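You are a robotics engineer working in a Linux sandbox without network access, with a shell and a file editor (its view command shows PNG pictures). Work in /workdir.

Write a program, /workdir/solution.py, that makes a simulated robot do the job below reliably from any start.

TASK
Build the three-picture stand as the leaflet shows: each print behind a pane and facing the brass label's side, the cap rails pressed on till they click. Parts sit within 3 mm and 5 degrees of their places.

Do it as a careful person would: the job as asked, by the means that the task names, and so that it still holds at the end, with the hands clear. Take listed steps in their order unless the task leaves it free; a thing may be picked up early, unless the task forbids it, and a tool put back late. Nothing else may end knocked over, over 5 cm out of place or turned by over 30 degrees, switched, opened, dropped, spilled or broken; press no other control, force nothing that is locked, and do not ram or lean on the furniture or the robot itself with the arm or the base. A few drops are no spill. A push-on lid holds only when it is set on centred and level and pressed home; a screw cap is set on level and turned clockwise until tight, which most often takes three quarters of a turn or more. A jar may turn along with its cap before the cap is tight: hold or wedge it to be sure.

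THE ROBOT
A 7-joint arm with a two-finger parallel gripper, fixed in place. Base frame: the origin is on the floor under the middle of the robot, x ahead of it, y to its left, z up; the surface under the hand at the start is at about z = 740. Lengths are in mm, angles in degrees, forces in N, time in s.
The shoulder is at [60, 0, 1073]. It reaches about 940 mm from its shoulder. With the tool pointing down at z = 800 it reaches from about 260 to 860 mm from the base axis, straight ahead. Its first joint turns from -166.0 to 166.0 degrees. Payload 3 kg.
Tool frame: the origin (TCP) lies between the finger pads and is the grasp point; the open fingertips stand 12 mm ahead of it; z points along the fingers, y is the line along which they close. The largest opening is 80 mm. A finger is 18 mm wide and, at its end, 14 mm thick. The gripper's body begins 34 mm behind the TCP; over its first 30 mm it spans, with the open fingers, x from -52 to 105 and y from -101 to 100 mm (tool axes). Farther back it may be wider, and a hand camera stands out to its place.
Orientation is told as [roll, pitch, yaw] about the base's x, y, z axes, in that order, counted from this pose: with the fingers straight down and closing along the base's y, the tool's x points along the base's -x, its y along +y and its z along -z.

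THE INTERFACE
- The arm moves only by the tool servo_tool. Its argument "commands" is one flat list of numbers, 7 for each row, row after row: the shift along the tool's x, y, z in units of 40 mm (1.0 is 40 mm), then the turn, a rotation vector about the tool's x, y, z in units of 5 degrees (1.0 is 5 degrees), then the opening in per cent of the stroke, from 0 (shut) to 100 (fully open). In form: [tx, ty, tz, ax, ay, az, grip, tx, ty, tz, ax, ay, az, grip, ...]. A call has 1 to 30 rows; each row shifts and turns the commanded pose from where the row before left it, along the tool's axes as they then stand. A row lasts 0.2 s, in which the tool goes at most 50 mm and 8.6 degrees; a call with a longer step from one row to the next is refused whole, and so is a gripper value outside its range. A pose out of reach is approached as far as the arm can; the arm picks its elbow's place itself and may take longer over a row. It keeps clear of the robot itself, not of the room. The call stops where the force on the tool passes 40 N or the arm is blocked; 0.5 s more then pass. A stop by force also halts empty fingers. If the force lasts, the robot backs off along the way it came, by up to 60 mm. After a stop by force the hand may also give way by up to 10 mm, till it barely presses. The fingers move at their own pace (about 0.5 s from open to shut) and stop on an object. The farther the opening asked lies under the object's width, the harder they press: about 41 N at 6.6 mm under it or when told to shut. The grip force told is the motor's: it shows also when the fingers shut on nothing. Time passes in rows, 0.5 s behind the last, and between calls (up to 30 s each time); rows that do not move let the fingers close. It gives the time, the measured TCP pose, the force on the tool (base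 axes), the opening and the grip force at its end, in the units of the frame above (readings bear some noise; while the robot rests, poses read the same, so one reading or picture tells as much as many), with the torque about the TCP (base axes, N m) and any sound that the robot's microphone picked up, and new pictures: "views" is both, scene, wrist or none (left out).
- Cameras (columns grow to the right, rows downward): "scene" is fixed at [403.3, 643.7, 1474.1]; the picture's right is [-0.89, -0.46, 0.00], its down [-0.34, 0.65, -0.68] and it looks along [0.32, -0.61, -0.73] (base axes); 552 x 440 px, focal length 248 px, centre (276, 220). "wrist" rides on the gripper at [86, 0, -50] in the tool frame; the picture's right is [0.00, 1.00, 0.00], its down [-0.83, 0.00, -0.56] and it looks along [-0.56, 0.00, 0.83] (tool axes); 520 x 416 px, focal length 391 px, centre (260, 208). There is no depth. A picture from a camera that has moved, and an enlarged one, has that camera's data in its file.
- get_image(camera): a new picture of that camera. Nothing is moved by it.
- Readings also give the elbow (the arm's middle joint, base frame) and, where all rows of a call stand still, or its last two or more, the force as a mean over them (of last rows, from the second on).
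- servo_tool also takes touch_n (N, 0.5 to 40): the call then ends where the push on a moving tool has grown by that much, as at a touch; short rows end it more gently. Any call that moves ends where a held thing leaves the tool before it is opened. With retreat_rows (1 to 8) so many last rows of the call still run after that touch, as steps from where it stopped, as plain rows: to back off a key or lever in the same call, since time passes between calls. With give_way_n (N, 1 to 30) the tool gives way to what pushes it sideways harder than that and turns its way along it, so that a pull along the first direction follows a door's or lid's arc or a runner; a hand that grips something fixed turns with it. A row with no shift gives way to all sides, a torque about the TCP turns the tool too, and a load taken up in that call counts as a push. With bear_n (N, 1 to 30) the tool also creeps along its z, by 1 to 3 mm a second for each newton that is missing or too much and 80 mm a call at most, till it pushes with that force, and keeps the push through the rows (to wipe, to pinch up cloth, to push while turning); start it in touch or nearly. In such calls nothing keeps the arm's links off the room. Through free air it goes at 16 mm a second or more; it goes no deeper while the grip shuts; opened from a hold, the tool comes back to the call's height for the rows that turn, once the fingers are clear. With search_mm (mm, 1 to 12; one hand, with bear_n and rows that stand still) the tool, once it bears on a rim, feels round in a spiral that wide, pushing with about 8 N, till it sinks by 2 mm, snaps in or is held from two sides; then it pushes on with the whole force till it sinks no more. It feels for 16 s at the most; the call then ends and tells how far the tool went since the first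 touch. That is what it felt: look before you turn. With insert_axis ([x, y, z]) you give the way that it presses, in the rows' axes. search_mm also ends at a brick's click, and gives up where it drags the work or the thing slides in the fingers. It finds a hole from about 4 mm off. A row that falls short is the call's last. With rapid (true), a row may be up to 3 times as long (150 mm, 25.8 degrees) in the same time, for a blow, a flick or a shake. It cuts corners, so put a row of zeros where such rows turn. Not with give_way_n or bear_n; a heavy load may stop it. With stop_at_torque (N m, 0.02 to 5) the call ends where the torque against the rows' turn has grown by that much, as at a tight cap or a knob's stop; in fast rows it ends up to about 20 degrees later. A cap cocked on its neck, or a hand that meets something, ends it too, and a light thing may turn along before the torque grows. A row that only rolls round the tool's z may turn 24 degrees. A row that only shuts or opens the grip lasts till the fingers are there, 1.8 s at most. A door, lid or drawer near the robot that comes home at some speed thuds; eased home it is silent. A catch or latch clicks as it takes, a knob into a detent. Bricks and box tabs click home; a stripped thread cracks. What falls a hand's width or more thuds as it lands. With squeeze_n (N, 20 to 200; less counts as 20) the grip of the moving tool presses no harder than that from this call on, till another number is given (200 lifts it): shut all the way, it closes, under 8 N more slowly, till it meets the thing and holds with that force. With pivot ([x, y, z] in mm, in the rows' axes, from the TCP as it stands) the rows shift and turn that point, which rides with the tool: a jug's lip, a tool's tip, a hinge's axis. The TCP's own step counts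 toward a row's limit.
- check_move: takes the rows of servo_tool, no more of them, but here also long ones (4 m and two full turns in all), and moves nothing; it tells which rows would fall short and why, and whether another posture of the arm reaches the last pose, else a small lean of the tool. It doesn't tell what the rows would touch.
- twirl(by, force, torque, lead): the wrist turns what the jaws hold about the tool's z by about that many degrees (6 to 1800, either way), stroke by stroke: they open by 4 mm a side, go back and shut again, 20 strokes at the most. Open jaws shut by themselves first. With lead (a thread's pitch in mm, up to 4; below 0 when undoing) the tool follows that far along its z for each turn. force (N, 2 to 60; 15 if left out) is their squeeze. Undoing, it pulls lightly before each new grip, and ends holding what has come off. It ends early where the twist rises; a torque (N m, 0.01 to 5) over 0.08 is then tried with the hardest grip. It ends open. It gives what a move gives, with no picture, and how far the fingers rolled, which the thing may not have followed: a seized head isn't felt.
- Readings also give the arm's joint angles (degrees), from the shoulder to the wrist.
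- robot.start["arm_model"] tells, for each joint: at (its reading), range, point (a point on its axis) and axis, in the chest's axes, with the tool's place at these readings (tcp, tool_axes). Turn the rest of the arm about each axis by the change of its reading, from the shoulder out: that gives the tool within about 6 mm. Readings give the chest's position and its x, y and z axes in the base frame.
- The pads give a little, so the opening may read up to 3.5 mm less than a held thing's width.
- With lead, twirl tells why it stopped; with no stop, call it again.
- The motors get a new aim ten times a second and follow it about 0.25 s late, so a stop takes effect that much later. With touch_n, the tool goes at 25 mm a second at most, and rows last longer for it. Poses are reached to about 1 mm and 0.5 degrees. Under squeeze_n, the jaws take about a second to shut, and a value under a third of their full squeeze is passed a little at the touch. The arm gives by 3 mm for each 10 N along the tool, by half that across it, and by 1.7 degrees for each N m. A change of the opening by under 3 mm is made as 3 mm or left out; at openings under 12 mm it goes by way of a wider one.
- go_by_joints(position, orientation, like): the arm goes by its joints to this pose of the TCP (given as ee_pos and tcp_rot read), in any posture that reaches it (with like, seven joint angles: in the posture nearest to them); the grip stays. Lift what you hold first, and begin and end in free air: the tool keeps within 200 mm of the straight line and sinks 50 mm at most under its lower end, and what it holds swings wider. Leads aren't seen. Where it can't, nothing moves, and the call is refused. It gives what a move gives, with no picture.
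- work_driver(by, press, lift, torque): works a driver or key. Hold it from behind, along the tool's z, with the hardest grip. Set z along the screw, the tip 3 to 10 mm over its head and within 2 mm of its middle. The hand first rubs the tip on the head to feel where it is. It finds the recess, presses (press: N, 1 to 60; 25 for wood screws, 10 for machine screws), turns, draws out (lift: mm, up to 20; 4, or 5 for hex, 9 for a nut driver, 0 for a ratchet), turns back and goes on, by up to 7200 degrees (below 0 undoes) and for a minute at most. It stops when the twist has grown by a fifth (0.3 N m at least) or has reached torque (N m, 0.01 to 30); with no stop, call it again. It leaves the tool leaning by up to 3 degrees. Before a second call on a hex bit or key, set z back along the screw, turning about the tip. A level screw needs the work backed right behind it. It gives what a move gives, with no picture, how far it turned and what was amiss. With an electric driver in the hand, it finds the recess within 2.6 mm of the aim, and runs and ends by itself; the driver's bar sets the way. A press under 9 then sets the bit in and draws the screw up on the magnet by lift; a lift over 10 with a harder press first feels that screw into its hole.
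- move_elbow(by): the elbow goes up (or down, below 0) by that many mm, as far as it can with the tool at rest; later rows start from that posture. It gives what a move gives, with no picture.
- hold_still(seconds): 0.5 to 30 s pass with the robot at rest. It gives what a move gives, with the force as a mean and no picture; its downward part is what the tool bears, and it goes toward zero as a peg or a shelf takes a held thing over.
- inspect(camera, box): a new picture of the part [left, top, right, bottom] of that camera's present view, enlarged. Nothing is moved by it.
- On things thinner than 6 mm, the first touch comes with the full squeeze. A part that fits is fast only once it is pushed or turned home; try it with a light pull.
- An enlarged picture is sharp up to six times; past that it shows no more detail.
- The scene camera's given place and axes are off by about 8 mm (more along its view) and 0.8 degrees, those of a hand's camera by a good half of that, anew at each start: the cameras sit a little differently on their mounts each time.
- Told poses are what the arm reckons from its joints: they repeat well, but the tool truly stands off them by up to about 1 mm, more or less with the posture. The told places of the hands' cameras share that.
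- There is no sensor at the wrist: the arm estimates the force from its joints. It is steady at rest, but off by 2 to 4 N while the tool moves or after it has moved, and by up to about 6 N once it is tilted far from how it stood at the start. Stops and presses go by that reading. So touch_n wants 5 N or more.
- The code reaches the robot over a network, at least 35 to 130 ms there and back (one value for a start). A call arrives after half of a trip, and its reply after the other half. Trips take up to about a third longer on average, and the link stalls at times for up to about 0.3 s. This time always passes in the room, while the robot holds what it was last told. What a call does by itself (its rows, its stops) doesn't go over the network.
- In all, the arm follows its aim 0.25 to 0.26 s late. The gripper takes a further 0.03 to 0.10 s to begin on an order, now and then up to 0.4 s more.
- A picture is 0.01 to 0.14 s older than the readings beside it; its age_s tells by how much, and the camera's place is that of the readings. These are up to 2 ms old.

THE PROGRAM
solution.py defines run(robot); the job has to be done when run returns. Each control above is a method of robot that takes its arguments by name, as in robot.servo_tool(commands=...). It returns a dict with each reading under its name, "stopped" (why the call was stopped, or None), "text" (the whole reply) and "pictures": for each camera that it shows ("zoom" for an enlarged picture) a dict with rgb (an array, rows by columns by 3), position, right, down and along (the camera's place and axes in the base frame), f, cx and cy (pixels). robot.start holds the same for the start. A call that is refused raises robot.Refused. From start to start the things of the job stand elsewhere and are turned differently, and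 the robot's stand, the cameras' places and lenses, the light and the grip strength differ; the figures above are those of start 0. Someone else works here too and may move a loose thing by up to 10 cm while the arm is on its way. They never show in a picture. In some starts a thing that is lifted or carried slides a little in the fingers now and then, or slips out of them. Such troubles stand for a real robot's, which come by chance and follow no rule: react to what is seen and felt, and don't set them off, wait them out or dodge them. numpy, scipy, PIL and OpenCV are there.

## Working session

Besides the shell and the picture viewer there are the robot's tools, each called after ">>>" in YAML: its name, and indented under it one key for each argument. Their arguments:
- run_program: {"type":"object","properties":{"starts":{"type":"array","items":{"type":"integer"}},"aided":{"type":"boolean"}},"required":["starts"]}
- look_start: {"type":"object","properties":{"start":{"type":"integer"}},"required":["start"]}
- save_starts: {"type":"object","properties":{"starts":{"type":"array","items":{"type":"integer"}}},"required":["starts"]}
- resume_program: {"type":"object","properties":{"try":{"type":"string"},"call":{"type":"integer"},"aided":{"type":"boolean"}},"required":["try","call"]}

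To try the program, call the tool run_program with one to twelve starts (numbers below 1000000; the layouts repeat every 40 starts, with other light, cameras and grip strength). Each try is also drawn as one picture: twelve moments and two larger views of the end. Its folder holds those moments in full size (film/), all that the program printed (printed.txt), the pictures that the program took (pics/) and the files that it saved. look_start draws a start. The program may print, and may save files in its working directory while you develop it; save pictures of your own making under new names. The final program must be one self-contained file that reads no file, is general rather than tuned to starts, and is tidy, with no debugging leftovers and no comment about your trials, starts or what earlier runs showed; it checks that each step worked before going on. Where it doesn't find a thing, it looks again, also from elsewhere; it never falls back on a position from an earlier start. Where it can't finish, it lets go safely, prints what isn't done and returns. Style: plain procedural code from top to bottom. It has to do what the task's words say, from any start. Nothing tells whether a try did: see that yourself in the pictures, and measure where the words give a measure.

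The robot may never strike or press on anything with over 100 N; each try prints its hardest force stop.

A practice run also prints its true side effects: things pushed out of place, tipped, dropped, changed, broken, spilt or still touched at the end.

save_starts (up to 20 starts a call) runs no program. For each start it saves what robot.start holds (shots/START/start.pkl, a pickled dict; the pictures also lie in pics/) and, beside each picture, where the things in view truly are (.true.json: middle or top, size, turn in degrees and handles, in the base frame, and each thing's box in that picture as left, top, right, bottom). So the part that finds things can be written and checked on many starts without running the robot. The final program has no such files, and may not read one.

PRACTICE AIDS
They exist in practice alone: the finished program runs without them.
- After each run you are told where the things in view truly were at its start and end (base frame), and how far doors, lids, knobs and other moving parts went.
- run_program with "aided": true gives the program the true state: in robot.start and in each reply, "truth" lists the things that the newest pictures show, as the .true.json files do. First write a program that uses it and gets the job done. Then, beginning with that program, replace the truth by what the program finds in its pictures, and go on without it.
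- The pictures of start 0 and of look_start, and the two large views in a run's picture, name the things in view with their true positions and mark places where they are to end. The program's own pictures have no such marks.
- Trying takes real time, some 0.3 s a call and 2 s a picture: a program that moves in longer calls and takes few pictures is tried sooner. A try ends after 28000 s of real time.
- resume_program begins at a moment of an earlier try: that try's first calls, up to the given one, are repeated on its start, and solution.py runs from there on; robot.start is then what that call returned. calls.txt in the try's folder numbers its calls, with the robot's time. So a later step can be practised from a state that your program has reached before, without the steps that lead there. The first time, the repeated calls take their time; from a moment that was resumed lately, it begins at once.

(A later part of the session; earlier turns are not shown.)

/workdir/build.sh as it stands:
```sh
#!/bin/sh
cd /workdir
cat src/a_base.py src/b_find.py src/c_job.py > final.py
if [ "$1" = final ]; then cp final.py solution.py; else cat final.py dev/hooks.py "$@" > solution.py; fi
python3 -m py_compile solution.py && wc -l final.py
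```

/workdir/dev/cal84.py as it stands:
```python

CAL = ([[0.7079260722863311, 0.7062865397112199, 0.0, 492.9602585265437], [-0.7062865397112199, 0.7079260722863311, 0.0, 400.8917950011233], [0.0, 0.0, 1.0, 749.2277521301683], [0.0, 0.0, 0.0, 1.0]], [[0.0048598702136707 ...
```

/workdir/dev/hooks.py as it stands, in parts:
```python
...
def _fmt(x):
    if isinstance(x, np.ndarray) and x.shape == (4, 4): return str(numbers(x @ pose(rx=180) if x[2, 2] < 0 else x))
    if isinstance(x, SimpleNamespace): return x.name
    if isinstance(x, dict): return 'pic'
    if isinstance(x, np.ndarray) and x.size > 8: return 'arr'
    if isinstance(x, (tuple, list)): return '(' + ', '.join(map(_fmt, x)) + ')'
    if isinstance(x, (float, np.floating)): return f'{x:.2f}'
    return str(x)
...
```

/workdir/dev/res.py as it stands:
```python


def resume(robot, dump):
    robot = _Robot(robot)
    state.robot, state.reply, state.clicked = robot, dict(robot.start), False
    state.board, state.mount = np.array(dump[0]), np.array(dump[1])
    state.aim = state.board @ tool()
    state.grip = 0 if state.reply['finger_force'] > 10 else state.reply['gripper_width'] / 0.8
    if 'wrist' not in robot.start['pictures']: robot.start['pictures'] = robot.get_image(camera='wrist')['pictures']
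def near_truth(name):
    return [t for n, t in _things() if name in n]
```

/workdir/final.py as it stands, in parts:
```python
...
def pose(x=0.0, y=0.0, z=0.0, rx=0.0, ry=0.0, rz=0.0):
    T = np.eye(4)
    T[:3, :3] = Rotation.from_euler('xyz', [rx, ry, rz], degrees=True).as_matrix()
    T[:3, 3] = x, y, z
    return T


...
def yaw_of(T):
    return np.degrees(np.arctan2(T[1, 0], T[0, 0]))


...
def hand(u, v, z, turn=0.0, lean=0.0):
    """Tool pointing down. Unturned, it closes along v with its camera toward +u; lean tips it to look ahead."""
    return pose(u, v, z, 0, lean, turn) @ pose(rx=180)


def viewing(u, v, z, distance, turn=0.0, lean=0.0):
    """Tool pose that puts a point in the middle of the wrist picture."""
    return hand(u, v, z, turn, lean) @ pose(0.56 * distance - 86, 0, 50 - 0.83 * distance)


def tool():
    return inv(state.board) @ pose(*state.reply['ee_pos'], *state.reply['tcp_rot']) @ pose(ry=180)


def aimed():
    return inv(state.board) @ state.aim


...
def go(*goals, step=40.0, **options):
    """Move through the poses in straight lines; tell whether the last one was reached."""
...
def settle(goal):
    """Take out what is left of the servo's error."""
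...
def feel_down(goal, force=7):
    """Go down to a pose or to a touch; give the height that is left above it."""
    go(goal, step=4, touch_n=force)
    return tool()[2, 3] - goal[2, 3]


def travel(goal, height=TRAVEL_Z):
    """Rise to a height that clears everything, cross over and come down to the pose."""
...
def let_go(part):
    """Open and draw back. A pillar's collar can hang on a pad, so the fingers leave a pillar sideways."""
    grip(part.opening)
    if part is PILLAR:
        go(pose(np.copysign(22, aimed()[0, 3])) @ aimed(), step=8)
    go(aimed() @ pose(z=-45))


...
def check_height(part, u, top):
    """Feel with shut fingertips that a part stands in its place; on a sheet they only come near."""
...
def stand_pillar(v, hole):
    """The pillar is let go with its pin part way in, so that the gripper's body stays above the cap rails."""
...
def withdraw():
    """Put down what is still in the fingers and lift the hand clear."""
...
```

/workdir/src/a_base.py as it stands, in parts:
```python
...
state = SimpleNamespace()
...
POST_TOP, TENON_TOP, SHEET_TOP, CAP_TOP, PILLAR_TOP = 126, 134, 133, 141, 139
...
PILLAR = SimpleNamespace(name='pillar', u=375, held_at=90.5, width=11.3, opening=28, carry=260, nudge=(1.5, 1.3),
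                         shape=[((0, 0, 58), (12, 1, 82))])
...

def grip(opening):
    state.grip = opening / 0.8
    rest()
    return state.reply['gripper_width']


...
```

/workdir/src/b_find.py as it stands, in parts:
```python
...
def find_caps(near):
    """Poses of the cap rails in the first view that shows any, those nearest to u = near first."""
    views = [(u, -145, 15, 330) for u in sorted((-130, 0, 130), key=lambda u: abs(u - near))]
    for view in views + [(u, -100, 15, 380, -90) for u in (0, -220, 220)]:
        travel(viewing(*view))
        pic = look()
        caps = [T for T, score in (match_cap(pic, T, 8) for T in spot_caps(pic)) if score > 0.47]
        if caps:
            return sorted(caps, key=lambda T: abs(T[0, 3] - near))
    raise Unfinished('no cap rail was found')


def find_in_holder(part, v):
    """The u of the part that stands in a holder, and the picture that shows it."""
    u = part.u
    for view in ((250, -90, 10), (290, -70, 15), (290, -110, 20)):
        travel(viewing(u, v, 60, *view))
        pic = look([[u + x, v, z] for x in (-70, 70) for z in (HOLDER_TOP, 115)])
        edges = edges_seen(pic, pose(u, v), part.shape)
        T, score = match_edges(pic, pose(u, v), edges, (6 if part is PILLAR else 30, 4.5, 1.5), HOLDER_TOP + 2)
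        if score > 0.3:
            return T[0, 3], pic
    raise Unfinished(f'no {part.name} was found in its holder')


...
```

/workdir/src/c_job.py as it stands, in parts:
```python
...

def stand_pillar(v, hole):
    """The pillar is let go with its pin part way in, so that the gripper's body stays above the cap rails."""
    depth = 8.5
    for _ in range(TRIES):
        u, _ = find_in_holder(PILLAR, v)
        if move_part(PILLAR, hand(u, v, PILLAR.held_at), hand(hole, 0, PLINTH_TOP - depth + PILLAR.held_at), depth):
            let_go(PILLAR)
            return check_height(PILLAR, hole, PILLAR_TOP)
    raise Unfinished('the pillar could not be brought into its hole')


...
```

```bash
cd /workdir; python3 - <<'E'
p='src/a_base.py'; s=open(p).read()
s=s.replace('''def grip(opening):''','''def raise_elbow():
    """The elbow drifts sideways over many moves, which takes the joints toward their ends."""
    state.reply = state.robot.move_elbow(by=300)


def grip(opening):''')
open(p,'w').write(s)
p='src/b_find.py'; s=open(p).read()
s=s.replace('''    views = [(u, -145, 15, 330)''','''    raise_elbow()
    views = [(u, -145, 15, 330)''')
s=s.replace('''    u = part.u
    for view in''','''    raise_elbow()
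    u = part.u
    for view in''')
open(p,'w').write(s)
E
cat > dev/y.py <<'E'

def run(robot):
    resume(robot, CAL); _tag[0] = 'x'
    let_go(PILLAR); check_height(PILLAR, -170, PILLAR_TOP); stand_pillar(25, 170); withdraw(); print('ok')
E
./build.sh dev/res.py dev/cal84.py dev/y.py
```

```text
791 final.py
```

>>> resume_program:
  try: "040_start84"
  call: 284

```text
start 84: the program ran to its end; ended at 501 s after 30 calls; force stops 0; side effects: none; picture: runs/045_start84/film.png
truly, at the start (base frame, mm): grooved gilt frame middle [719.0, 252.0, 808.0], turned -45.0 degrees; red flower print middle [268.0, 550.0, 799.0], turned -45.0 degrees; acrylic pane middle [268.0, 706.0, 799.0], turned -45.0 degrees; grooved gilt frame middle [641.0, 175.0, 808.0], turned -45.0 degrees; blue flower print middle [190.0, 473.0, 799.0], turned -45.0 degrees; acrylic pane middle [190.0, 628.0, 799.0], turned -45.0 degrees; grooved gilt frame middle [564.0, 97.0, 808.0], turned -45.0 degrees; yellow flower print middle [345.0, 628.0, 799.0], turned -45.0 degrees; acrylic pane middle [112.0, 550.0, 799.0], turned -45.0 degrees; brass pillar middle [776.0, 153.0, 810.0], turned -45.0 degrees; brass pillar middle [705.0, 83.0, 810.0], turned -45.0 degrees; cap rail middle [302.0, 387.0, 756.0], turned -41.0 degrees; cap rail middle [397.0, 272.0, 756.0], turned -117.0 degrees; cap rail middle [479.0, 210.0, 756.0], turned -43.0 degrees
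truly, at the end (base frame, mm): grooved gilt frame middle [421.0, 473.0, 824.0], turned -45.0 degrees; red flower print middle [422.0, 474.0, 832.0], turned -45.0 degrees; acrylic pane middle [563.0, 328.0, 832.0], turned -45.0 degrees; grooved gilt frame middle [493.0, 401.0, 824.0], turned -45.0 degrees; blue flower print middle [495.0, 403.0, 832.0], turned -45.0 degrees; acrylic pane middle [492.0, 400.0, 832.0], turned -45.0 degrees; grooved gilt frame middle [565.0, 329.0, 824.0], turned -45.0 degrees; yellow flower print middle [567.0, 331.0, 832.0], turned -45.0 degrees; acrylic pane middle [419.0, 471.0, 832.0], turned -45.0 degrees; brass pillar middle [613.0, 281.0, 826.0], turned -45.0 degrees; brass pillar middle [373.0, 518.0, 827.0], turned -46.0 degrees; cap rail middle [421.0, 473.0, 883.0], turned -45.0 degrees; cap rail middle [493.0, 401.0, 883.0], turned -45.0 degrees; cap rail middle [565.0, 329.0, 883.0], turned -45.0 degrees; mantel job board middle [454.0, 362.0, 754.0], turned -45.0 degrees; walnut plinth middle [493.0, 401.0, 764.0], turned -45.0 degrees
ok
```

```bash
cd /workdir; cat runs/045_start84/log.txt | cut -c1-200 | head -5; cat > dev/y.py <<'E'

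def st(tag):
    r = state.robot.servo_tool(commands=[0, 0, 0, 0, 0, 0, state.grip], views='both'); state.reply = r
    cv2.imwrite(f'y_{tag}.png', np.asarray(r['pictures']['wrist']['rgb'])[..., ::-1])
    P = min(near_truth('pillar'), key=lambda t: abs(t[0] + 170)); B = near_truth('plinth')
    print(tag, _fmt(tool())[:22], 'F', state.board[:3, :3].T @ state.reply['wrist_force'], 'w', state.reply['gripper_width'], 'P', P if P[0] < 0 else '-', B[0][[1, 3]] if B else '')
def run(robot):
    resume(robot, CAL); _tag[0] = 'x'
    grip(28)
    go(pose(-22) @ aimed(), step=8); st('side')
    go(aimed() @ pose(z=-45)); st('up')
    G = hand(-170, 0, 151, yaw_of(aimed()))
    travel(pose(z=35) @ G); grip(0); st('above')
    print(feel_down(pose(z=-5.5) @ G, 12)); st('down')
    go(pose(z=25) @ G); st('off')
    travel(viewing(-170, 0, 60, 200, -90, 30)); st('view')
E
./build.sh dev/res.py dev/cal84.py dev/y.py
```

```text
[464 #7]    feel_down [-170.     0.   145.5   -0.     0.     0.3] 12 -> 5.47 tool [-170.6    0.6  151.     0.2   -0.2    0.2] F [-0.5  0.9  1. ] w 0.0
[465 #8]    check_height pillar -170 139 -> None 
[465 #8] >> stand_pillar 25 170
[471 #12]    match_edges [375.  25.   0.   0.   0.   0.] -> ([375.1  26.7   0.    0.    0.    2.7], 0.75) 
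[482 #19]    take pillar [375.1  25.   90.5  -0.    0.    0. ] -> True tool [375.2  24.8 115.5  -0.1  -0.1  -0.2] F [-0.8  0.6 -1.7] w 11.4
791 final.py
```

>>> resume_program:
  try: "040_start84"
  call: 284
  aided: true

```text
start 84: the program ran to its end; ended at 473 s after 15 calls; force stops 0; side effects: none; picture: runs/046_start84/film.png
truly, at the start (base frame, mm): grooved gilt frame middle [719.0, 252.0, 808.0], turned -45.0 degrees; red flower print middle [268.0, 550.0, 799.0], turned -45.0 degrees; acrylic pane middle [268.0, 706.0, 799.0], turned -45.0 degrees; grooved gilt frame middle [641.0, 175.0, 808.0], turned -45.0 degrees; blue flower print middle [190.0, 473.0, 799.0], turned -45.0 degrees; acrylic pane middle [190.0, 628.0, 799.0], turned -45.0 degrees; grooved gilt frame middle [564.0, 97.0, 808.0], turned -45.0 degrees; yellow flower print middle [345.0, 628.0, 799.0], turned -45.0 degrees; acrylic pane middle [112.0, 550.0, 799.0], turned -45.0 degrees; brass pillar middle [776.0, 153.0, 810.0], turned -45.0 degrees; brass pillar middle [705.0, 83.0, 810.0], turned -45.0 degrees; cap rail middle [302.0, 387.0, 756.0], turned -41.0 degrees; cap rail middle [397.0, 272.0, 756.0], turned -117.0 degrees; cap rail middle [479.0, 210.0, 756.0], turned -43.0 degrees
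truly, at the end (base frame, mm): grooved gilt frame middle [421.0, 473.0, 824.0], turned -45.0 degrees; red flower print middle [422.0, 474.0, 832.0], turned -45.0 degrees; acrylic pane middle [563.0, 328.0, 832.0], turned -45.0 degrees; grooved gilt frame middle [493.0, 401.0, 824.0], turned -45.0 degrees; blue flower print middle [495.0, 403.0, 832.0], turned -45.0 degrees; acrylic pane middle [492.0, 400.0, 832.0], turned -45.0 degrees; grooved gilt frame middle [565.0, 329.0, 824.0], turned -45.0 degrees; acrylic pane middle [419.0, 471.0, 832.0], turned -45.0 degrees; brass pillar middle [776.0, 153.0, 810.0], turned -45.0 degrees; brass pillar middle [373.0, 518.0, 827.0], turned -46.0 degrees; cap rail middle [421.0, 473.0, 883.0], turned -45.0 degrees; cap rail middle [493.0, 401.0, 883.0], turned -45.0 degrees; cap rail middle [565.0, 329.0, 883.0], turned -45.0 degrees; mantel job board middle [454.0, 362.0, 754.0], turned -45.0 degrees; walnut plinth middle [493.0, 401.0, 764.0], turned -45.0 degrees
side [-191.7    1.   110.6  F [ 0.9 -0.5  0.7] w 28.2 P [-166.9   -2.5   77.8   -1.1    4. ] [ 0.1 -0.1]
up [-191.5    1.   154.9  F [ 0.8 -1.1  0.6] w 28.2 P [-166.9   -2.5   77.8   -1.1    4. ] [ 0.1 -0.1]
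above [-170.6   -0.1  185.7  F [ 0.1 -0.8  0.4] w 0.0 P [-166.9   -2.5   77.8   -1.1    4. ] [ 0.1 -0.1]
5.47224786983179
down [-170.2   -0.3  151.1  F [-0.2 -1.1  0.2] w 0.0 P [-167.6   -1.8   76.8   -1.1    4. ] [ 0.1 -0.1]
off [-170.6   -0.7  175.8  F [ 0.2 -0.6 -0.3] w 0.0 P [-167.6   -1.8   77.8   -1.1    4. ] [ 0.1 -0.1]
view [-171.2  -80.5  146.9  F [-0.8 -0.6  1.9] w 0.0 P [-167.6   -1.8   77.8   -1.1    4. ] [ 0.1 -0.1]
```

```bash
cd /workdir; python3 - <<'E'
p='src/c_job.py'; s=open(p).read()
s=s.replace('''def stand_pillar(v, hole):''','''def right_pillar(hole):
    """A pillar can stay leaning in its hole; the nearly shut fingers turn round its knob to stand it up."""
    first, last = (hand(hole, 0, PILLAR_TOP - 4, turn) for turn in (-33, 33))
    state.grip = 42 / 0.8
    travel(pose(z=30) @ first)
    settle(pose(z=30) @ first)
    if feel_down(first) < 3:
        grip(17)
        go(last)
        grip(PILLAR.opening)
    go(pose(z=30) @ aimed())


def stand_pillar(v, hole):''')
s=s.replace('''            let_go(PILLAR)
''','''            let_go(PILLAR)
            right_pillar(hole)
''')
open(p,'w').write(s)
E
cat > dev/y.py <<'E'

def st(tag):
    r = state.robot.servo_tool(commands=[0, 0, 0, 0, 0, 0, state.grip] * 4, views='both'); state.reply = r
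    P = min(near_truth('pillar'), key=lambda t: abs(t[0] + 170)); B = near_truth('plinth')
    print(tag, P if P[0] < 0 else '-', B[0][[0, 1, 3]] if B else '', end='; ')
def run(robot):
    resume(robot, CAL); _tag[0] = 'x'
    let_go(PILLAR); st('released'); right_pillar(-170); st('righted'); print()
    for a in (180, 135, 90, 45, 0, -45, -90, -135):
        d = np.array([np.cos(np.radians(a)), np.sin(np.radians(a))])
        G = hand(-170, 0, 135); state.grip = 28 / 0.8
        travel(pose(z=30) @ G); feel_down(G); grip(0); go(pose(*8.5 * d) @ G, step=2); grip(34); go(pose(z=30) @ aimed())
        st(f'lean {a}'); right_pillar(-170); st('righted'); print()
    check_height(PILLAR, -170, PILLAR_TOP); st('checked')
    stand_pillar(25, 170); withdraw(); print('ok', *_notes)
E
./build.sh dev/res.py dev/cal84.py dev/y.py
```

```text
805 final.py
```

>>> resume_program:
  try: "040_start84"
  call: 284
  aided: true

```text
start 84: the program ran to its end; ended at 710 s after 168 calls; force stops 0; side effects: none; picture: runs/047_start84/film.png
truly, at the start (base frame, mm): grooved gilt frame middle [719.0, 252.0, 808.0], turned -45.0 degrees; red flower print middle [268.0, 550.0, 799.0], turned -45.0 degrees; acrylic pane middle [268.0, 706.0, 799.0], turned -45.0 degrees; grooved gilt frame middle [641.0, 175.0, 808.0], turned -45.0 degrees; blue flower print middle [190.0, 473.0, 799.0], turned -45.0 degrees; acrylic pane middle [190.0, 628.0, 799.0], turned -45.0 degrees; grooved gilt frame middle [564.0, 97.0, 808.0], turned -45.0 degrees; yellow flower print middle [345.0, 628.0, 799.0], turned -45.0 degrees; acrylic pane middle [112.0, 550.0, 799.0], turned -45.0 degrees; brass pillar middle [776.0, 153.0, 810.0], turned -45.0 degrees; brass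 pillar middle [705.0, 83.0, 810.0], turned -45.0 degrees; cap rail middle [302.0, 387.0, 756.0], turned -41.0 degrees; cap rail middle [397.0, 272.0, 756.0], turned -117.0 degrees; cap rail middle [479.0, 210.0, 756.0], turned -43.0 degrees
truly, at the end (base frame, mm): grooved gilt frame middle [421.0, 473.0, 824.0], turned -45.0 degrees; red flower print middle [422.0, 474.0, 832.0], turned -45.0 degrees; acrylic pane middle [563.0, 328.0, 832.0], turned -45.0 degrees; grooved gilt frame middle [493.0, 401.0, 824.0], turned -45.0 degrees; blue flower print middle [495.0, 403.0, 832.0], turned -45.0 degrees; acrylic pane middle [492.0, 400.0, 832.0], turned -45.0 degrees; grooved gilt frame middle [565.0, 329.0, 824.0], turned -45.0 degrees; yellow flower print middle [567.0, 331.0, 832.0], turned -45.0 degrees; acrylic pane middle [419.0, 471.0, 832.0], turned -45.0 degrees; brass pillar middle [613.0, 281.0, 826.0], turned -46.0 degrees; brass pillar middle [373.0, 521.0, 826.0], turned -51.0 degrees; cap rail middle [421.0, 473.0, 883.0], turned -45.0 degrees; cap rail middle [493.0, 401.0, 883.0], turned -45.0 degrees; cap rail middle [565.0, 329.0, 883.0], turned -45.0 degrees; mantel job board middle [454.0, 362.0, 754.0], turned -45.0 degrees; walnut plinth middle [493.0, 401.0, 764.0], turned -45.0 degrees
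released [-166.9   -2.5   77.8   -1.1    4. ] [-0.   0.1 -0.1]; righted [-170.5    1.    76.8   -1.1    0. ] [-0.   0.1 -0.1]; 
lean 180 [-167.6   -0.4   77.8   -0.1    3. ] [-0.   0.1 -0.1]; righted [-169.8    0.3   76.8   -1.1    0. ] [-0.   0.1 -0.1]; 
lean 135 [-169.8    0.3   76.8   -1.1    0. ] [-0.   0.1 -0.1]; righted [-169.8    0.3   76.8   -1.1    0. ] [-0.   0.1 -0.1]; 
lean 90 [-169.8    0.3   76.8   -2.1    0. ] [-0.   0.1 -0.1]; righted [-169.8    0.3   76.8   -2.1    0. ] [-0.   0.1 -0.1]; 
lean 45 [-170.5   -0.4   76.8   -2.1    0. ] [-0.   0.1 -0.1]; righted [-170.5   -0.4   76.8   -2.1    0. ] [-0.   0.1 -0.1]; 
lean 0 [-172.6    0.3   77.8   -4.1    3. ] [-0.   0.1 -0.1]; righted [-169.8    0.3   76.8   -4.1    0. ] [-0.   0.1 -0.1]; 
lean -45 [-170.5    1.    76.8   -4.1    0. ] [-0.   0.1 -0.1]; righted [-170.5    1.    76.8   -4.1    0. ] [-0.   0.1 -0.1]; 
lean -90 [-169.8    0.3   76.8   -5.1    0. ] [-0.   0.1 -0.1]; righted [-169.8    0.3   76.8   -5.1    0. ] [-0.   0.1 -0.1]; 
lean -135 [-169.8    0.3   76.8   -6.1    0. ] [-0.   0.1 -0.1]; righted [-169.8    0.3   76.8   -6.1    0. ] [-0.   0.1 -0.1]; 
checked [-169.8    0.3   76.8   -6.1    0. ] [-0.   0.1 -0.1]; ok t682 pillar lower 11.87 t685 pillar lower 11.87
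```

```bash
cd /workdir; ./build.sh
```

```text
805 final.py
```

>>> run_program:
  starts: [92,93,94,95,96,97,98,99,100,101,102,103]

```text
start 92: the program ran to its end; ended at 537 s after 335 calls; force stops 0; side effects: none; picture: runs/048_start92/film.png
truly, at the start (base frame, mm): grooved gilt frame middle [684.0, 288.0, 808.0], turned -45.0 degrees; red flower print middle [232.0, 586.0, 799.0], turned -45.0 degrees; acrylic pane middle [232.0, 741.0, 799.0], turned -45.0 degrees; grooved gilt frame middle [606.0, 210.0, 808.0], turned -45.0 degrees; blue flower print middle [154.0, 508.0, 799.0], turned -45.0 degrees; acrylic pane middle [154.0, 664.0, 799.0], turned -45.0 degrees; grooved gilt frame middle [528.0, 132.0, 808.0], turned -45.0 degrees; yellow flower print middle [310.0, 664.0, 799.0], turned -45.0 degrees; acrylic pane middle [77.0, 586.0, 799.0], turned -45.0 degrees; brass pillar middle [740.0, 189.0, 810.0], turned -45.0 degrees; brass pillar middle [670.0, 118.0, 810.0], turned -45.0 degrees; cap rail middle [267.0, 422.0, 756.0], turned -41.0 degrees; cap rail middle [354.0, 317.0, 756.0], turned -119.0 degrees; cap rail middle [443.0, 245.0, 756.0], turned -43.0 degrees; walnut plinth middle [457.0, 436.0, 764.0], turned -45.0 degrees; mantel job board middle [419.0, 397.0, 754.0], turned -45.0 degrees
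truly, at the end (base frame, mm): grooved gilt frame middle [385.0, 509.0, 824.0], turned -45.0 degrees; red flower print middle [387.0, 510.0, 832.0], turned -45.0 degrees; acrylic pane middle [528.0, 362.0, 832.0], turned -45.0 degrees; grooved gilt frame middle [458.0, 436.0, 824.0], turned -45.0 degrees; blue flower print middle [459.0, 437.0, 832.0], turned -45.0 degrees; acrylic pane middle [456.0, 434.0, 832.0], turned -45.0 degrees; grooved gilt frame middle [530.0, 364.0, 824.0], turned -45.0 degrees; yellow flower print middle [531.0, 365.0, 832.0], turned -45.0 degrees; acrylic pane middle [383.0, 507.0, 832.0], turned -45.0 degrees; brass pillar middle [578.0, 316.0, 826.0], turned -45.0 degrees; brass pillar middle [337.0, 557.0, 826.0], turned -45.0 degrees; cap rail middle [385.0, 509.0, 883.0], turned -45.0 degrees; cap rail middle [458.0, 436.0, 883.0], turned -45.0 degrees; cap rail middle [530.0, 364.0, 883.0], turned -45.0 degrees; mantel job board middle [419.0, 397.0, 754.0], turned -45.0 degrees; walnut plinth middle [458.0, 436.0, 764.0], turned -45.0 degrees
The stand is built.
J [  -4  -16  -18   67  -34   10 -127] [ 76  59  42 156  12  64  66]

start 93: the program ran to its end; ended at 522 s after 335 calls; force stops 1, the hardest at 40 N; side effects: none; picture: runs/048_start93/film.png
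truly, at the start (base frame, mm): grooved gilt frame middle [719.0, 323.0, 808.0], turned -45.0 degrees; red flower print middle [268.0, 621.0, 799.0], turned -45.0 degrees; acrylic pane middle [268.0, 777.0, 799.0], turned -45.0 degrees; grooved gilt frame middle [641.0, 245.0, 808.0], turned -45.0 degrees; blue flower print middle [190.0, 543.0, 799.0], turned -45.0 degrees; acrylic pane middle [190.0, 699.0, 799.0], turned -45.0 degrees; grooved gilt frame middle [564.0, 168.0, 808.0], turned -45.0 degrees; yellow flower print middle [345.0, 699.0, 799.0], turned -45.0 degrees; acrylic pane middle [112.0, 621.0, 799.0], turned -45.0 degrees; brass pillar middle [776.0, 224.0, 810.0], turned -45.0 degrees; brass pillar middle [705.0, 153.0, 810.0], turned -45.0 degrees; cap rail middle [286.0, 465.0, 756.0], turned -28.0 degrees; cap rail middle [410.0, 363.0, 756.0], turned 135.0 degrees; cap rail middle [479.0, 281.0, 756.0], turned -43.0 degrees; mantel job board middle [454.0, 433.0, 754.0], turned -45.0 degrees; walnut plinth middle [493.0, 472.0, 764.0], turned -45.0 degrees
truly, at the end (base frame, mm): grooved gilt frame middle [421.0, 544.0, 824.0], turned -45.0 degrees; red flower print middle [423.0, 545.0, 832.0], turned -45.0 degrees; acrylic pane middle [564.0, 398.0, 832.0], turned -45.0 degrees; grooved gilt frame middle [493.0, 472.0, 824.0], turned -45.0 degrees; blue flower print middle [495.0, 474.0, 832.0], turned -45.0 degrees; acrylic pane middle [491.0, 470.0, 832.0], turned -45.0 degrees; grooved gilt frame middle [565.0, 400.0, 824.0], turned -45.0 degrees; yellow flower print middle [567.0, 401.0, 832.0], turned -45.0 degrees; acrylic pane middle [419.0, 542.0, 832.0], turned -45.0 degrees; brass pillar middle [613.0, 352.0, 826.0],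 turned -45.0 degrees; brass pillar middle [373.0, 592.0, 826.0], turned -45.0 degrees; cap rail middle [421.0, 544.0, 883.0], turned -45.0 degrees; cap rail middle [493.0, 472.0, 883.0], turned 135.0 degrees; cap rail middle [565.0, 400.0, 883.0], turned -45.0 degrees; mantel job board middle [454.0, 433.0, 754.0], turned -45.0 degrees; walnut plinth middle [493.0, 472.0, 764.0], turned -45.0 degrees
The stand is built.
J [   8   -8  -14   61  -32   17 -131] [ 86  63  30 149  16  70  62]
t363 frame ['heard: snap', 'stopped in row 10: the force on the tool passed its limit at']

start 94: the program ran to its end; ended at 550 s after 353 calls; force stops 0; side effects: none; picture: runs/048_start94/film.png
truly, at the start (base frame, mm): grooved gilt frame middle [648.0, 323.0, 808.0], turned -45.0 degrees; red flower print middle [197.0, 621.0, 799.0], turned -45.0 degrees; acrylic pane middle [197.0, 777.0, 799.0], turned -45.0 degrees; grooved gilt frame middle [571.0, 245.0, 808.0], turned -45.0 degrees; blue flower print middle [119.0, 543.0, 799.0], turned -45.0 degrees; acrylic pane middle [119.0, 699.0, 799.0], turned -45.0 degrees; grooved gilt frame middle [493.0, 168.0, 808.0], turned -45.0 degrees; yellow flower print middle [275.0, 699.0, 799.0], turned -45.0 degrees; acrylic pane middle [41.0, 621.0, 799.0], turned -45.0 degrees; brass pillar middle [705.0, 224.0, 810.0], turned -45.0 degrees; brass pillar middle [634.0, 153.0, 810.0], turned -45.0 degrees; cap rail middle [231.0, 457.0, 756.0], turned -41.0 degrees; cap rail middle [332.0, 353.0, 756.0], turned 44.0 degrees; cap rail middle [408.0, 281.0, 756.0], turned -43.0 degrees
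truly, at the end (base frame, mm): grooved gilt frame middle [350.0, 544.0, 824.0], turned -45.0 degrees; red flower print middle [352.0, 546.0, 832.0], turned -45.0 degrees; acrylic pane middle [493.0, 398.0, 832.0], turned -45.0 degrees; grooved gilt frame middle [423.0, 472.0, 824.0], turned -45.0 degrees; blue flower print middle [424.0, 473.0, 832.0], turned -45.0 degrees; acrylic pane middle [421.0, 470.0, 832.0], turned -45.0 degrees; grooved gilt frame middle [494.0, 400.0, 824.0], turned -45.0 degrees; yellow flower print middle [496.0, 402.0, 832.0], turned -45.0 degrees; acrylic pane middle [349.0, 543.0, 832.0], turned -45.0 degrees; brass pillar middle [542.0, 352.0, 826.0], turned -45.0 degrees; brass pillar middle [302.0, 592.0, 826.0], turned -45.0 degrees; cap rail middle [350.0, 544.0, 883.0], turned -45.0 degrees; cap rail middle [423.0, 472.0, 883.0], turned 135.0 degrees; cap rail middle [494.0, 400.0, 883.0], turned -45.0 degrees; mantel job board middle [383.0, 433.0, 754.0], turned -45.0 degrees; walnut plinth middle [422.0, 472.0, 764.0], turned -45.0 degrees
The stand is built.
J [   1  -19   -3   53  -42    4 -124] [ 87  66  47 161  10  66  79]
t332 frame take False
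t348 frame push_clear None
t365 frame push_clear None

start 95: the program ran to its end; ended at 530 s after 327 calls; force stops 0; side effects: none; picture: runs/048_start95/film.png
truly, at the start (base frame, mm): grooved gilt frame middle [648.0, 323.0, 808.0], turned -45.0 degrees; red flower print middle [197.0, 621.0, 799.0], turned -45.0 degrees; acrylic pane middle [197.0, 777.0, 799.0], turned -45.0 degrees; grooved gilt frame middle [571.0, 245.0, 808.0], turned -45.0 degrees; blue flower print middle [119.0, 543.0, 799.0], turned -45.0 degrees; acrylic pane middle [119.0, 699.0, 799.0], turned -45.0 degrees; grooved gilt frame middle [493.0, 168.0, 808.0], turned -45.0 degrees; yellow flower print middle [275.0, 699.0, 799.0], turned -45.0 degrees; acrylic pane middle [41.0, 621.0, 799.0], turned -45.0 degrees; brass pillar middle [705.0, 224.0, 810.0], turned -45.0 degrees; brass pillar middle [634.0, 153.0, 810.0], turned -45.0 degrees; cap rail middle [231.0, 457.0, 756.0], turned -41.0 degrees; cap rail middle [320.0, 369.0, 756.0], turned -48.0 degrees; cap rail middle [408.0, 281.0, 756.0], turned -43.0 degrees; walnut plinth middle [422.0, 472.0, 764.0], turned -45.0 degrees; mantel job board middle [383.0, 433.0, 754.0], turned -45.0 degrees
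truly, at the end (base frame, mm): grooved gilt frame middle [350.0, 544.0, 824.0], turned -45.0 degrees; red flower print middle [352.0, 546.0, 832.0], turned -45.0 degrees; acrylic pane middle [493.0, 399.0, 832.0], turned -45.0 degrees; grooved gilt frame middle [422.0, 471.0, 824.0], turned -45.0 degrees; blue flower print middle [424.0, 473.0, 832.0], turned -45.0 degrees; acrylic pane middle [420.0, 470.0, 832.0], turned -45.0 degrees; grooved gilt frame middle [494.0, 400.0, 824.0], turned -45.0 degrees; yellow flower print middle [495.0, 402.0, 832.0], turned -45.0 degrees; acrylic pane middle [348.0, 543.0, 832.0], turned -45.0 degrees; brass pillar middle [542.0, 351.0, 826.0], turned -45.0 degrees; brass pillar middle [302.0, 592.0, 826.0], turned -45.0 degrees; cap rail middle [350.0, 544.0, 883.0], turned -45.0 degrees; cap rail middle [422.0, 471.0, 883.0], turned -45.0 degrees; cap rail middle [494.0, 400.0, 883.0], turned -45.0 degrees; mantel job board middle [383.0, 433.0, 754.0], turned -45.0 degrees; walnut plinth middle [422.0, 472.0, 764.0], turned -45.0 degrees
The stand is built.
J [   5  -20  -14   52  -38   12 -125] [ 91  66  45 162  11  66  72]

start 96: the program ran to its end; ended at 533 s after 343 calls; force stops 0; side effects: none; picture: runs/048_start96/film.png
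truly, at the start (base frame, mm): grooved gilt frame middle [637.0, -180.0, 808.0], turned -90.0 degrees; red flower print middle [528.0, 350.0, 799.0], turned -90.0 degrees; acrylic pane middle [638.0, 460.0, 799.0], turned -90.0 degrees; grooved gilt frame middle [527.0, -180.0, 808.0], turned -90.0 degrees; blue flower print middle [418.0, 350.0, 799.0], turned -90.0 degrees; acrylic pane middle [528.0, 460.0, 799.0], turned -90.0 degrees; grooved gilt frame middle [417.0, -180.0, 808.0], turned -90.0 degrees; yellow flower print middle [638.0, 350.0, 799.0], turned -90.0 degrees; acrylic pane middle [418.0, 460.0, 799.0], turned -90.0 degrees; brass pillar middle [507.0, -290.0, 810.0], turned -90.0 degrees; cap rail middle [434.0, 218.0, 756.0], turned 87.0 degrees; cap rail middle [437.0, 85.0, 756.0], turned -93.0 degrees; cap rail middle [437.0, -40.0, 756.0], turned -88.0 degrees; mantel job board middle [527.0, 85.0, 754.0], turned -90.0 degrees; walnut plinth middle [582.0, 85.0, 764.0], turned -90.0 degrees
truly, at the end (base frame, mm): grooved gilt frame middle [582.0, 187.0, 824.0], turned -90.0 degrees; red flower print middle [584.0, 187.0, 832.0], turned -90.0 degrees; acrylic pane middle [580.0, -17.0, 832.0], turned -90.0 degrees; grooved gilt frame middle [582.0, 85.0, 824.0], turned -90.0 degrees; blue flower print middle [585.0, 85.0, 832.0], turned -90.0 degrees; acrylic pane middle [580.0, 85.0, 832.0], turned -90.0 degrees; grooved gilt frame middle [582.0, -17.0, 824.0], turned -90.0 degrees; yellow flower print middle [584.0, -17.0, 832.0], turned -90.0 degrees; acrylic pane middle [580.0, 187.0, 832.0], turned -90.0 degrees; brass pillar middle [582.0, -85.0, 826.0], turned -90.0 degrees; brass pillar middle [582.0, 255.0, 826.0], turned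 -90.0 degrees; cap rail middle [582.0, 187.0, 883.0], turned 90.0 degrees; cap rail middle [582.0, 85.0, 883.0], turned -90.0 degrees; cap rail middle [582.0, -17.0, 883.0], turned -90.0 degrees; mantel job board middle [527.0, 85.0, 754.0], turned -90.0 degrees; walnut plinth middle [582.0, 85.0, 764.0], turned -90.0 degrees
The stand is built.
J [ -65  -33  -16   76  -46    8 -130] [ 33  55  69 172  18  60  78]
t173 sheet lower 92.24
t176 sheet lower 92.34
t251 sheet lower 44.64
t254 sheet lower 44.24
t259 sheet lower 44.24
t458 pillar lower 8.14
t462 pillar lower 8.44

start 97: the program ran to its end; ended at 498 s after 323 calls; force stops 0; side effects: none; picture: runs/048_start97/film.png
truly, at the start (base frame, mm): grooved gilt frame middle [613.0, 288.0, 808.0], turned -45.0 degrees; red flower print middle [161.0, 586.0, 799.0], turned -45.0 degrees; acrylic pane middle [161.0, 741.0, 799.0], turned -45.0 degrees; grooved gilt frame middle [535.0, 210.0, 808.0], turned -45.0 degrees; blue flower print middle [84.0, 508.0, 799.0], turned -45.0 degrees; acrylic pane middle [84.0, 664.0, 799.0], turned -45.0 degrees; grooved gilt frame middle [457.0, 132.0, 808.0], turned -45.0 degrees; yellow flower print middle [239.0, 664.0, 799.0], turned -45.0 degrees; acrylic pane middle [6.0, 586.0, 799.0], turned -45.0 degrees; brass pillar middle [670.0, 189.0, 810.0], turned -45.0 degrees; brass pillar middle [599.0, 118.0, 810.0], turned -45.0 degrees; cap rail middle [196.0, 422.0, 756.0], turned -41.0 degrees; cap rail middle [274.0, 339.0, 756.0], turned 56.0 degrees; cap rail middle [373.0, 245.0, 756.0], turned -43.0 degrees; mantel job board middle [348.0, 397.0, 754.0], turned -45.0 degrees; walnut plinth middle [387.0, 436.0, 764.0], turned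 -45.0 degrees
truly, at the end (base frame, mm): grooved gilt frame middle [315.0, 509.0, 824.0], turned -45.0 degrees; red flower print middle [316.0, 510.0, 832.0], turned -45.0 degrees; acrylic pane middle [458.0, 363.0, 832.0], turned -45.0 degrees; grooved gilt frame middle [387.0, 436.0, 824.0], turned -45.0 degrees; blue flower print middle [389.0, 437.0, 832.0], turned -45.0 degrees; acrylic pane middle [385.0, 434.0, 832.0], turned -45.0 degrees; grooved gilt frame middle [459.0, 364.0, 824.0], turned -45.0 degrees; yellow flower print middle [461.0, 366.0, 832.0], turned -45.0 degrees; acrylic pane middle [312.0, 507.0, 832.0], turned -45.0 degrees; brass pillar middle [507.0, 316.0, 826.0], turned -45.0 degrees; brass pillar middle [266.0, 557.0, 826.0], turned -45.0 degrees; cap rail middle [315.0, 509.0, 883.0], turned -45.0 degrees; cap rail middle [387.0, 436.0, 883.0], turned 135.0 degrees; cap rail middle [459.0, 364.0, 883.0], turned -45.0 degrees; mantel job board middle [348.0, 397.0, 754.0], turned -45.0 degrees; walnut plinth middle [387.0, 436.0, 764.0], turned -45.0 degrees
The stand is built.
J [ -12  -31  -30   73  -35    8 -127] [ 92  55  52 168  19  62  74]

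start 98: the program ran to its end; ended at 541 s after 337 calls; force stops 0; side effects: none; picture: runs/048_start98/film.png
truly, at the start (base frame, mm): grooved gilt frame middle [330.0, 687.0, 808.0], turned 0.0 degrees; red flower print middle [-200.0, 578.0, 799.0], turned 0.0 degrees; acrylic pane middle [-310.0, 688.0, 799.0], turned 0.0 degrees; grooved gilt frame middle [330.0, 577.0, 808.0], turned 0.0 degrees; blue flower print middle [-200.0, 468.0, 799.0], turned 0.0 degrees; acrylic pane middle [-310.0, 578.0, 799.0], turned 0.0 degrees; grooved gilt frame middle [330.0, 467.0, 808.0], turned 0.0 degrees; yellow flower print middle [-200.0, 688.0, 799.0], turned 0.0 degrees; acrylic pane middle [-310.0, 468.0, 799.0], turned 0.0 degrees; brass pillar middle [440.0, 657.0, 810.0], turned 0.0 degrees; brass pillar middle [440.0, 557.0, 810.0], turned 0.0 degrees; cap rail middle [-60.0, 487.0, 756.0], turned 4.0 degrees; cap rail middle [95.0, 492.0, 756.0], turned 108.0 degrees; cap rail middle [190.0, 487.0, 756.0], turned 2.0 degrees; mantel job board middle [65.0, 577.0, 754.0], turned 0.0 degrees; walnut plinth middle [65.0, 632.0, 764.0], turned 0.0 degrees
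truly, at the end (base frame, mm): grooved gilt frame middle [-36.0, 632.0, 824.0], turned 0.0 degrees; red flower print middle [-36.0, 635.0, 832.0], turned 0.0 degrees; acrylic pane middle [168.0, 630.0, 832.0], turned 0.0 degrees; grooved gilt frame middle [66.0, 632.0, 824.0], turned 0.0 degrees; blue flower print middle [66.0, 635.0, 832.0], turned 0.0 degrees; acrylic pane middle [65.0, 630.0, 832.0], turned 0.0 degrees; grooved gilt frame middle [168.0, 632.0, 824.0], turned 0.0 degrees; yellow flower print middle [168.0, 635.0, 832.0], turned 0.0 degrees; acrylic pane middle [-36.0, 630.0, 832.0], turned 0.0 degrees; brass pillar middle [235.0, 632.0, 826.0], turned 9.0 degrees; brass pillar middle [-105.0, 632.0, 826.0], turned 0.0 degrees; cap rail middle [-36.0, 632.0, 883.0], turned 0.0 degrees; cap rail middle [66.0, 632.0, 883.0], turned 180.0 degrees; cap rail middle [168.0, 632.0, 883.0], turned 0.0 degrees; mantel job board middle [65.0, 577.0, 754.0], turned 0.0 degrees; walnut plinth middle [65.0, 632.0, 764.0], turned 0.0 degrees
The stand is built.
J [  24   -8   -5   57  -72   16 -131] [120  66 100 146  12  77  79]

start 99: the program ran to its end; ended at 509 s after 325 calls; force stops 0; side effects: none; picture: runs/048_start99/film.png
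truly, at the start (base frame, mm): grooved gilt frame middle [613.0, 288.0, 808.0], turned -45.0 degrees; red flower print middle [161.0, 586.0, 799.0], turned -45.0 degrees; acrylic pane middle [161.0, 741.0, 799.0], turned -45.0 degrees; grooved gilt frame middle [535.0, 210.0, 808.0], turned -45.0 degrees; blue flower print middle [84.0, 508.0, 799.0], turned -45.0 degrees; acrylic pane middle [84.0, 664.0, 799.0], turned -45.0 degrees; grooved gilt frame middle [457.0, 132.0, 808.0], turned -45.0 degrees; yellow flower print middle [239.0, 664.0, 799.0], turned -45.0 degrees; acrylic pane middle [6.0, 586.0, 799.0], turned -45.0 degrees; brass pillar middle [670.0, 189.0, 810.0], turned -45.0 degrees; brass pillar middle [599.0, 118.0, 810.0], turned -45.0 degrees; cap rail middle [196.0, 422.0, 756.0], turned -41.0 degrees; cap rail middle [313.0, 333.0, 756.0], turned -94.0 degrees; cap rail middle [376.0, 228.0, 756.0], turned -90.0 degrees; mantel job board middle [348.0, 397.0, 754.0], turned -45.0 degrees; walnut plinth middle [387.0, 436.0, 764.0], turned -45.0 degrees
truly, at the end (base frame, mm): grooved gilt frame middle [315.0, 508.0, 824.0], turned -45.0 degrees; red flower print middle [317.0, 510.0, 832.0], turned -45.0 degrees; acrylic pane middle [458.0, 362.0, 832.0], turned -45.0 degrees; grooved gilt frame middle [387.0, 436.0, 824.0], turned -45.0 degrees; blue flower print middle [389.0, 438.0, 832.0], turned -45.0 degrees; acrylic pane middle [385.0, 435.0, 832.0], turned -45.0 degrees; grooved gilt frame middle [459.0, 364.0, 824.0], turned -45.0 degrees; yellow flower print middle [461.0, 365.0, 832.0], turned -45.0 degrees; acrylic pane middle [313.0, 507.0, 832.0], turned -45.0 degrees; brass pillar middle [507.0, 316.0, 826.0], turned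 -45.0 degrees; brass pillar middle [267.0, 557.0, 826.0], turned -45.0 degrees; cap rail middle [315.0, 508.0, 883.0], turned -45.0 degrees; cap rail middle [387.0, 436.0, 883.0], turned -45.0 degrees; cap rail middle [459.0, 364.0, 883.0], turned -45.0 degrees; mantel job board middle [348.0, 397.0, 754.0], turned -45.0 degrees; walnut plinth middle [387.0, 436.0, 764.0], turned -45.0 degrees
The stand is built.
J [  -9  -28   -6   72  -43    7 -128] [ 77  58  58 168  17  61  76]

start 100: the program ran to its end; ended at 584 s after 374 calls; force stops 0; side effects: none; picture: runs/048_start100/film.png
truly, at the start (base frame, mm): grooved gilt frame middle [648.0, 394.0, 808.0], turned -45.0 degrees; red flower print middle [197.0, 692.0, 799.0], turned -45.0 degrees; acrylic pane middle [197.0, 847.0, 799.0], turned -45.0 degrees; grooved gilt frame middle [571.0, 316.0, 808.0], turned -45.0 degrees; blue flower print middle [119.0, 614.0, 799.0], turned -45.0 degrees; acrylic pane middle [119.0, 770.0, 799.0], turned -45.0 degrees; grooved gilt frame middle [493.0, 238.0, 808.0], turned -45.0 degrees; yellow flower print middle [275.0, 770.0, 799.0], turned -45.0 degrees; acrylic pane middle [41.0, 692.0, 799.0], turned -45.0 degrees; brass pillar middle [705.0, 295.0, 810.0], turned -45.0 degrees; brass pillar middle [634.0, 224.0, 810.0], turned -45.0 degrees; cap rail middle [231.0, 528.0, 756.0], turned -41.0 degrees; cap rail middle [320.0, 440.0, 756.0], turned -48.0 degrees; cap rail middle [396.0, 351.0, 756.0], turned 49.0 degrees
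truly, at the end (base frame, mm): grooved gilt frame middle [351.0, 615.0, 824.0], turned -45.0 degrees; red flower print middle [353.0, 616.0, 832.0], turned -45.0 degrees; acrylic pane middle [493.0, 469.0, 832.0], turned -45.0 degrees; grooved gilt frame middle [422.0, 542.0, 824.0], turned -45.0 degrees; blue flower print middle [424.0, 544.0, 832.0], turned -45.0 degrees; acrylic pane middle [421.0, 541.0, 832.0], turned -45.0 degrees; grooved gilt frame middle [495.0, 470.0, 824.0], turned -45.0 degrees; yellow flower print middle [496.0, 472.0, 832.0], turned -45.0 degrees; acrylic pane middle [349.0, 613.0, 832.0], turned -45.0 degrees; brass pillar middle [542.0, 422.0, 826.0], turned -45.0 degrees; brass pillar middle [302.0, 663.0, 826.0], turned -45.0 degrees; cap rail middle [351.0, 615.0, 883.0], turned -45.0 degrees; cap rail middle [422.0, 542.0, 883.0], turned -45.0 degrees; cap rail middle [495.0, 470.0, 883.0], turned 135.0 degrees; mantel job board middle [383.0, 504.0, 754.0], turned -45.0 degrees; walnut plinth middle [422.0, 542.0, 764.0], turned -45.0 degrees
The stand is built.
J [   0  -15  -44   50  -48    8 -124] [139  77  55 158  65  74  85]
t285 sheet lower 45.37
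t288 sheet lower 45.47

start 101: the program ran to its end; ended at 508 s after 341 calls; force stops 0; side effects: none; picture: runs/048_start101/film.png
truly, at the start (base frame, mm): grooved gilt frame middle [648.0, 323.0, 808.0], turned -45.0 degrees; red flower print middle [197.0, 621.0, 799.0], turned -45.0 degrees; acrylic pane middle [197.0, 777.0, 799.0], turned -45.0 degrees; grooved gilt frame middle [571.0, 245.0, 808.0], turned -45.0 degrees; blue flower print middle [119.0, 543.0, 799.0], turned -45.0 degrees; acrylic pane middle [119.0, 699.0, 799.0], turned -45.0 degrees; grooved gilt frame middle [493.0, 168.0, 808.0], turned -45.0 degrees; yellow flower print middle [275.0, 699.0, 799.0], turned -45.0 degrees; acrylic pane middle [41.0, 621.0, 799.0], turned -45.0 degrees; brass pillar middle [705.0, 224.0, 810.0], turned -45.0 degrees; brass pillar middle [634.0, 153.0, 810.0], turned -45.0 degrees; cap rail middle [231.0, 457.0, 756.0], turned -41.0 degrees; cap rail middle [320.0, 369.0, 756.0], turned -48.0 degrees; cap rail middle [408.0, 281.0, 756.0], turned -43.0 degrees; mantel job board middle [383.0, 433.0, 754.0], turned -45.0 degrees; walnut plinth middle [422.0, 472.0, 764.0], turned -45.0 degrees
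truly, at the end (base frame, mm): grooved gilt frame middle [350.0, 544.0, 824.0], turned -45.0 degrees; red flower print middle [352.0, 546.0, 832.0], turned -45.0 degrees; acrylic pane middle [493.0, 398.0, 832.0], turned -45.0 degrees; grooved gilt frame middle [422.0, 472.0, 824.0], turned -45.0 degrees; blue flower print middle [424.0, 474.0, 832.0], turned -45.0 degrees; acrylic pane middle [421.0, 470.0, 832.0], turned -45.0 degrees; grooved gilt frame middle [495.0, 400.0, 824.0], turned -45.0 degrees; yellow flower print middle [496.0, 402.0, 832.0], turned -45.0 degrees; acrylic pane middle [348.0, 543.0, 832.0], turned -45.0 degrees; brass pillar middle [542.0, 351.0, 826.0], turned -45.0 degrees; brass pillar middle [302.0, 592.0, 826.0], turned -45.0 degrees; cap rail middle [350.0, 544.0, 883.0], turned -45.0 degrees; cap rail middle [422.0, 472.0, 883.0], turned -45.0 degrees; cap rail middle [495.0, 400.0, 883.0], turned -45.0 degrees; mantel job board middle [383.0, 433.0, 754.0], turned -45.0 degrees; walnut plinth middle [422.0, 472.0, 764.0], turned -45.0 degrees
The stand is built.
J [  10  -19  -12   53  -40   12 -128] [ 79  67  49 161  14  67  75]
t373 frame lower 4.97
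t377 frame lower 8.17

start 102: the program ran to its end; ended at 545 s after 363 calls; force stops 0; side effects: none; picture: runs/048_start102/film.png
truly, at the start (base frame, mm): grooved gilt frame middle [613.0, 359.0, 808.0], turned -45.0 degrees; red flower print middle [161.0, 656.0, 799.0], turned -45.0 degrees; acrylic pane middle [161.0, 812.0, 799.0], turned -45.0 degrees; grooved gilt frame middle [535.0, 281.0, 808.0], turned -45.0 degrees; blue flower print middle [84.0, 579.0, 799.0], turned -45.0 degrees; acrylic pane middle [84.0, 734.0, 799.0], turned -45.0 degrees; grooved gilt frame middle [457.0, 203.0, 808.0], turned -45.0 degrees; yellow flower print middle [239.0, 734.0, 799.0], turned -45.0 degrees; acrylic pane middle [6.0, 656.0, 799.0], turned -45.0 degrees; brass pillar middle [670.0, 260.0, 810.0], turned -45.0 degrees; brass pillar middle [599.0, 189.0, 810.0], turned -45.0 degrees; cap rail middle [183.0, 510.0, 756.0], turned -58.0 degrees; cap rail middle [284.0, 404.0, 756.0], turned -48.0 degrees; cap rail middle [372.0, 331.0, 756.0], turned -52.0 degrees; mantel job board middle [348.0, 468.0, 754.0], turned -45.0 degrees; walnut plinth middle [387.0, 507.0, 764.0], turned -45.0 degrees
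truly, at the end (base frame, mm): grooved gilt frame middle [315.0, 579.0, 824.0], turned -45.0 degrees; red flower print middle [317.0, 581.0, 832.0], turned -45.0 degrees; acrylic pane middle [458.0, 433.0, 832.0], turned -45.0 degrees; grooved gilt frame middle [387.0, 507.0, 824.0], turned -45.0 degrees; blue flower print middle [389.0, 509.0, 832.0], turned -45.0 degrees; acrylic pane middle [386.0, 506.0, 832.0], turned -45.0 degrees; grooved gilt frame middle [459.0, 435.0, 824.0], turned -45.0 degrees; yellow flower print middle [461.0, 437.0, 832.0], turned -45.0 degrees; acrylic pane middle [313.0, 577.0, 832.0], turned -45.0 degrees; brass pillar middle [507.0, 387.0, 826.0], turned -45.0 degrees; brass pillar middle [267.0, 627.0, 826.0], turned -45.0 degrees; cap rail middle [315.0, 579.0, 883.0], turned -45.0 degrees; cap rail middle [387.0, 507.0, 883.0], turned -45.0 degrees; cap rail middle [459.0, 435.0, 883.0], turned -45.0 degrees; mantel job board middle [348.0, 468.0, 754.0], turned -45.0 degrees; walnut plinth middle [387.0, 507.0, 764.0], turned -45.0 degrees
The stand is built.
J [   7  -24   -5   56  -37   14 -118] [ 90  67  42 165  11  65  77]
t340 sheet lower 44.85
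t343 sheet lower 44.85

start 103: the program ran to its end; ended at 597 s after 377 calls; force stops 0; side effects: none; picture: runs/048_start103/film.png
truly, at the start (base frame, mm): grooved gilt frame middle [719.0, 394.0, 808.0], turned -45.0 degrees; red flower print middle [268.0, 692.0, 799.0], turned -45.0 degrees; acrylic pane middle [268.0, 847.0, 799.0], turned -45.0 degrees; grooved gilt frame middle [641.0, 316.0, 808.0], turned -45.0 degrees; blue flower print middle [190.0, 614.0, 799.0], turned -45.0 degrees; acrylic pane middle [190.0, 770.0, 799.0], turned -45.0 degrees; grooved gilt frame middle [564.0, 238.0, 808.0], turned -45.0 degrees; yellow flower print middle [345.0, 770.0, 799.0], turned -45.0 degrees; acrylic pane middle [112.0, 692.0, 799.0], turned -45.0 degrees; brass pillar middle [776.0, 295.0, 810.0], turned -45.0 degrees; brass pillar middle [705.0, 224.0, 810.0], turned -45.0 degrees; cap rail middle [302.0, 528.0, 756.0], turned -41.0 degrees; cap rail middle [412.0, 436.0, 756.0], turned 22.0 degrees; cap rail middle [503.0, 351.0, 756.0], turned -176.0 degrees
truly, at the end (base frame, mm): grooved gilt frame middle [421.0, 615.0, 824.0], turned -45.0 degrees; red flower print middle [423.0, 616.0, 832.0], turned -45.0 degrees; acrylic pane middle [564.0, 468.0, 832.0], turned -45.0 degrees; grooved gilt frame middle [493.0, 543.0, 824.0], turned -45.0 degrees; blue flower print middle [495.0, 545.0, 832.0], turned -45.0 degrees; acrylic pane middle [492.0, 541.0, 832.0], turned -45.0 degrees; grooved gilt frame middle [566.0, 470.0, 824.0], turned -45.0 degrees; yellow flower print middle [568.0, 472.0, 832.0], turned -45.0 degrees; acrylic pane middle [420.0, 613.0, 832.0], turned -45.0 degrees; brass pillar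 middle [613.0, 422.0, 826.0], turned -45.0 degrees; brass pillar middle [373.0, 663.0, 826.0], turned -45.0 degrees; cap rail middle [421.0, 615.0, 883.0], turned -45.0 degrees; cap rail middle [493.0, 543.0, 883.0], turned 135.0 degrees; cap rail middle [566.0, 470.0, 883.0], turned -45.0 degrees; mantel job board middle [454.0, 504.0, 754.0], turned -45.0 degrees; walnut plinth middle [493.0, 542.0, 764.0], turned -45.0 degrees
The stand is built.
J [   2   -4  -36   42  -51    7 -134] [126  87  67 145  81  78  80]
```

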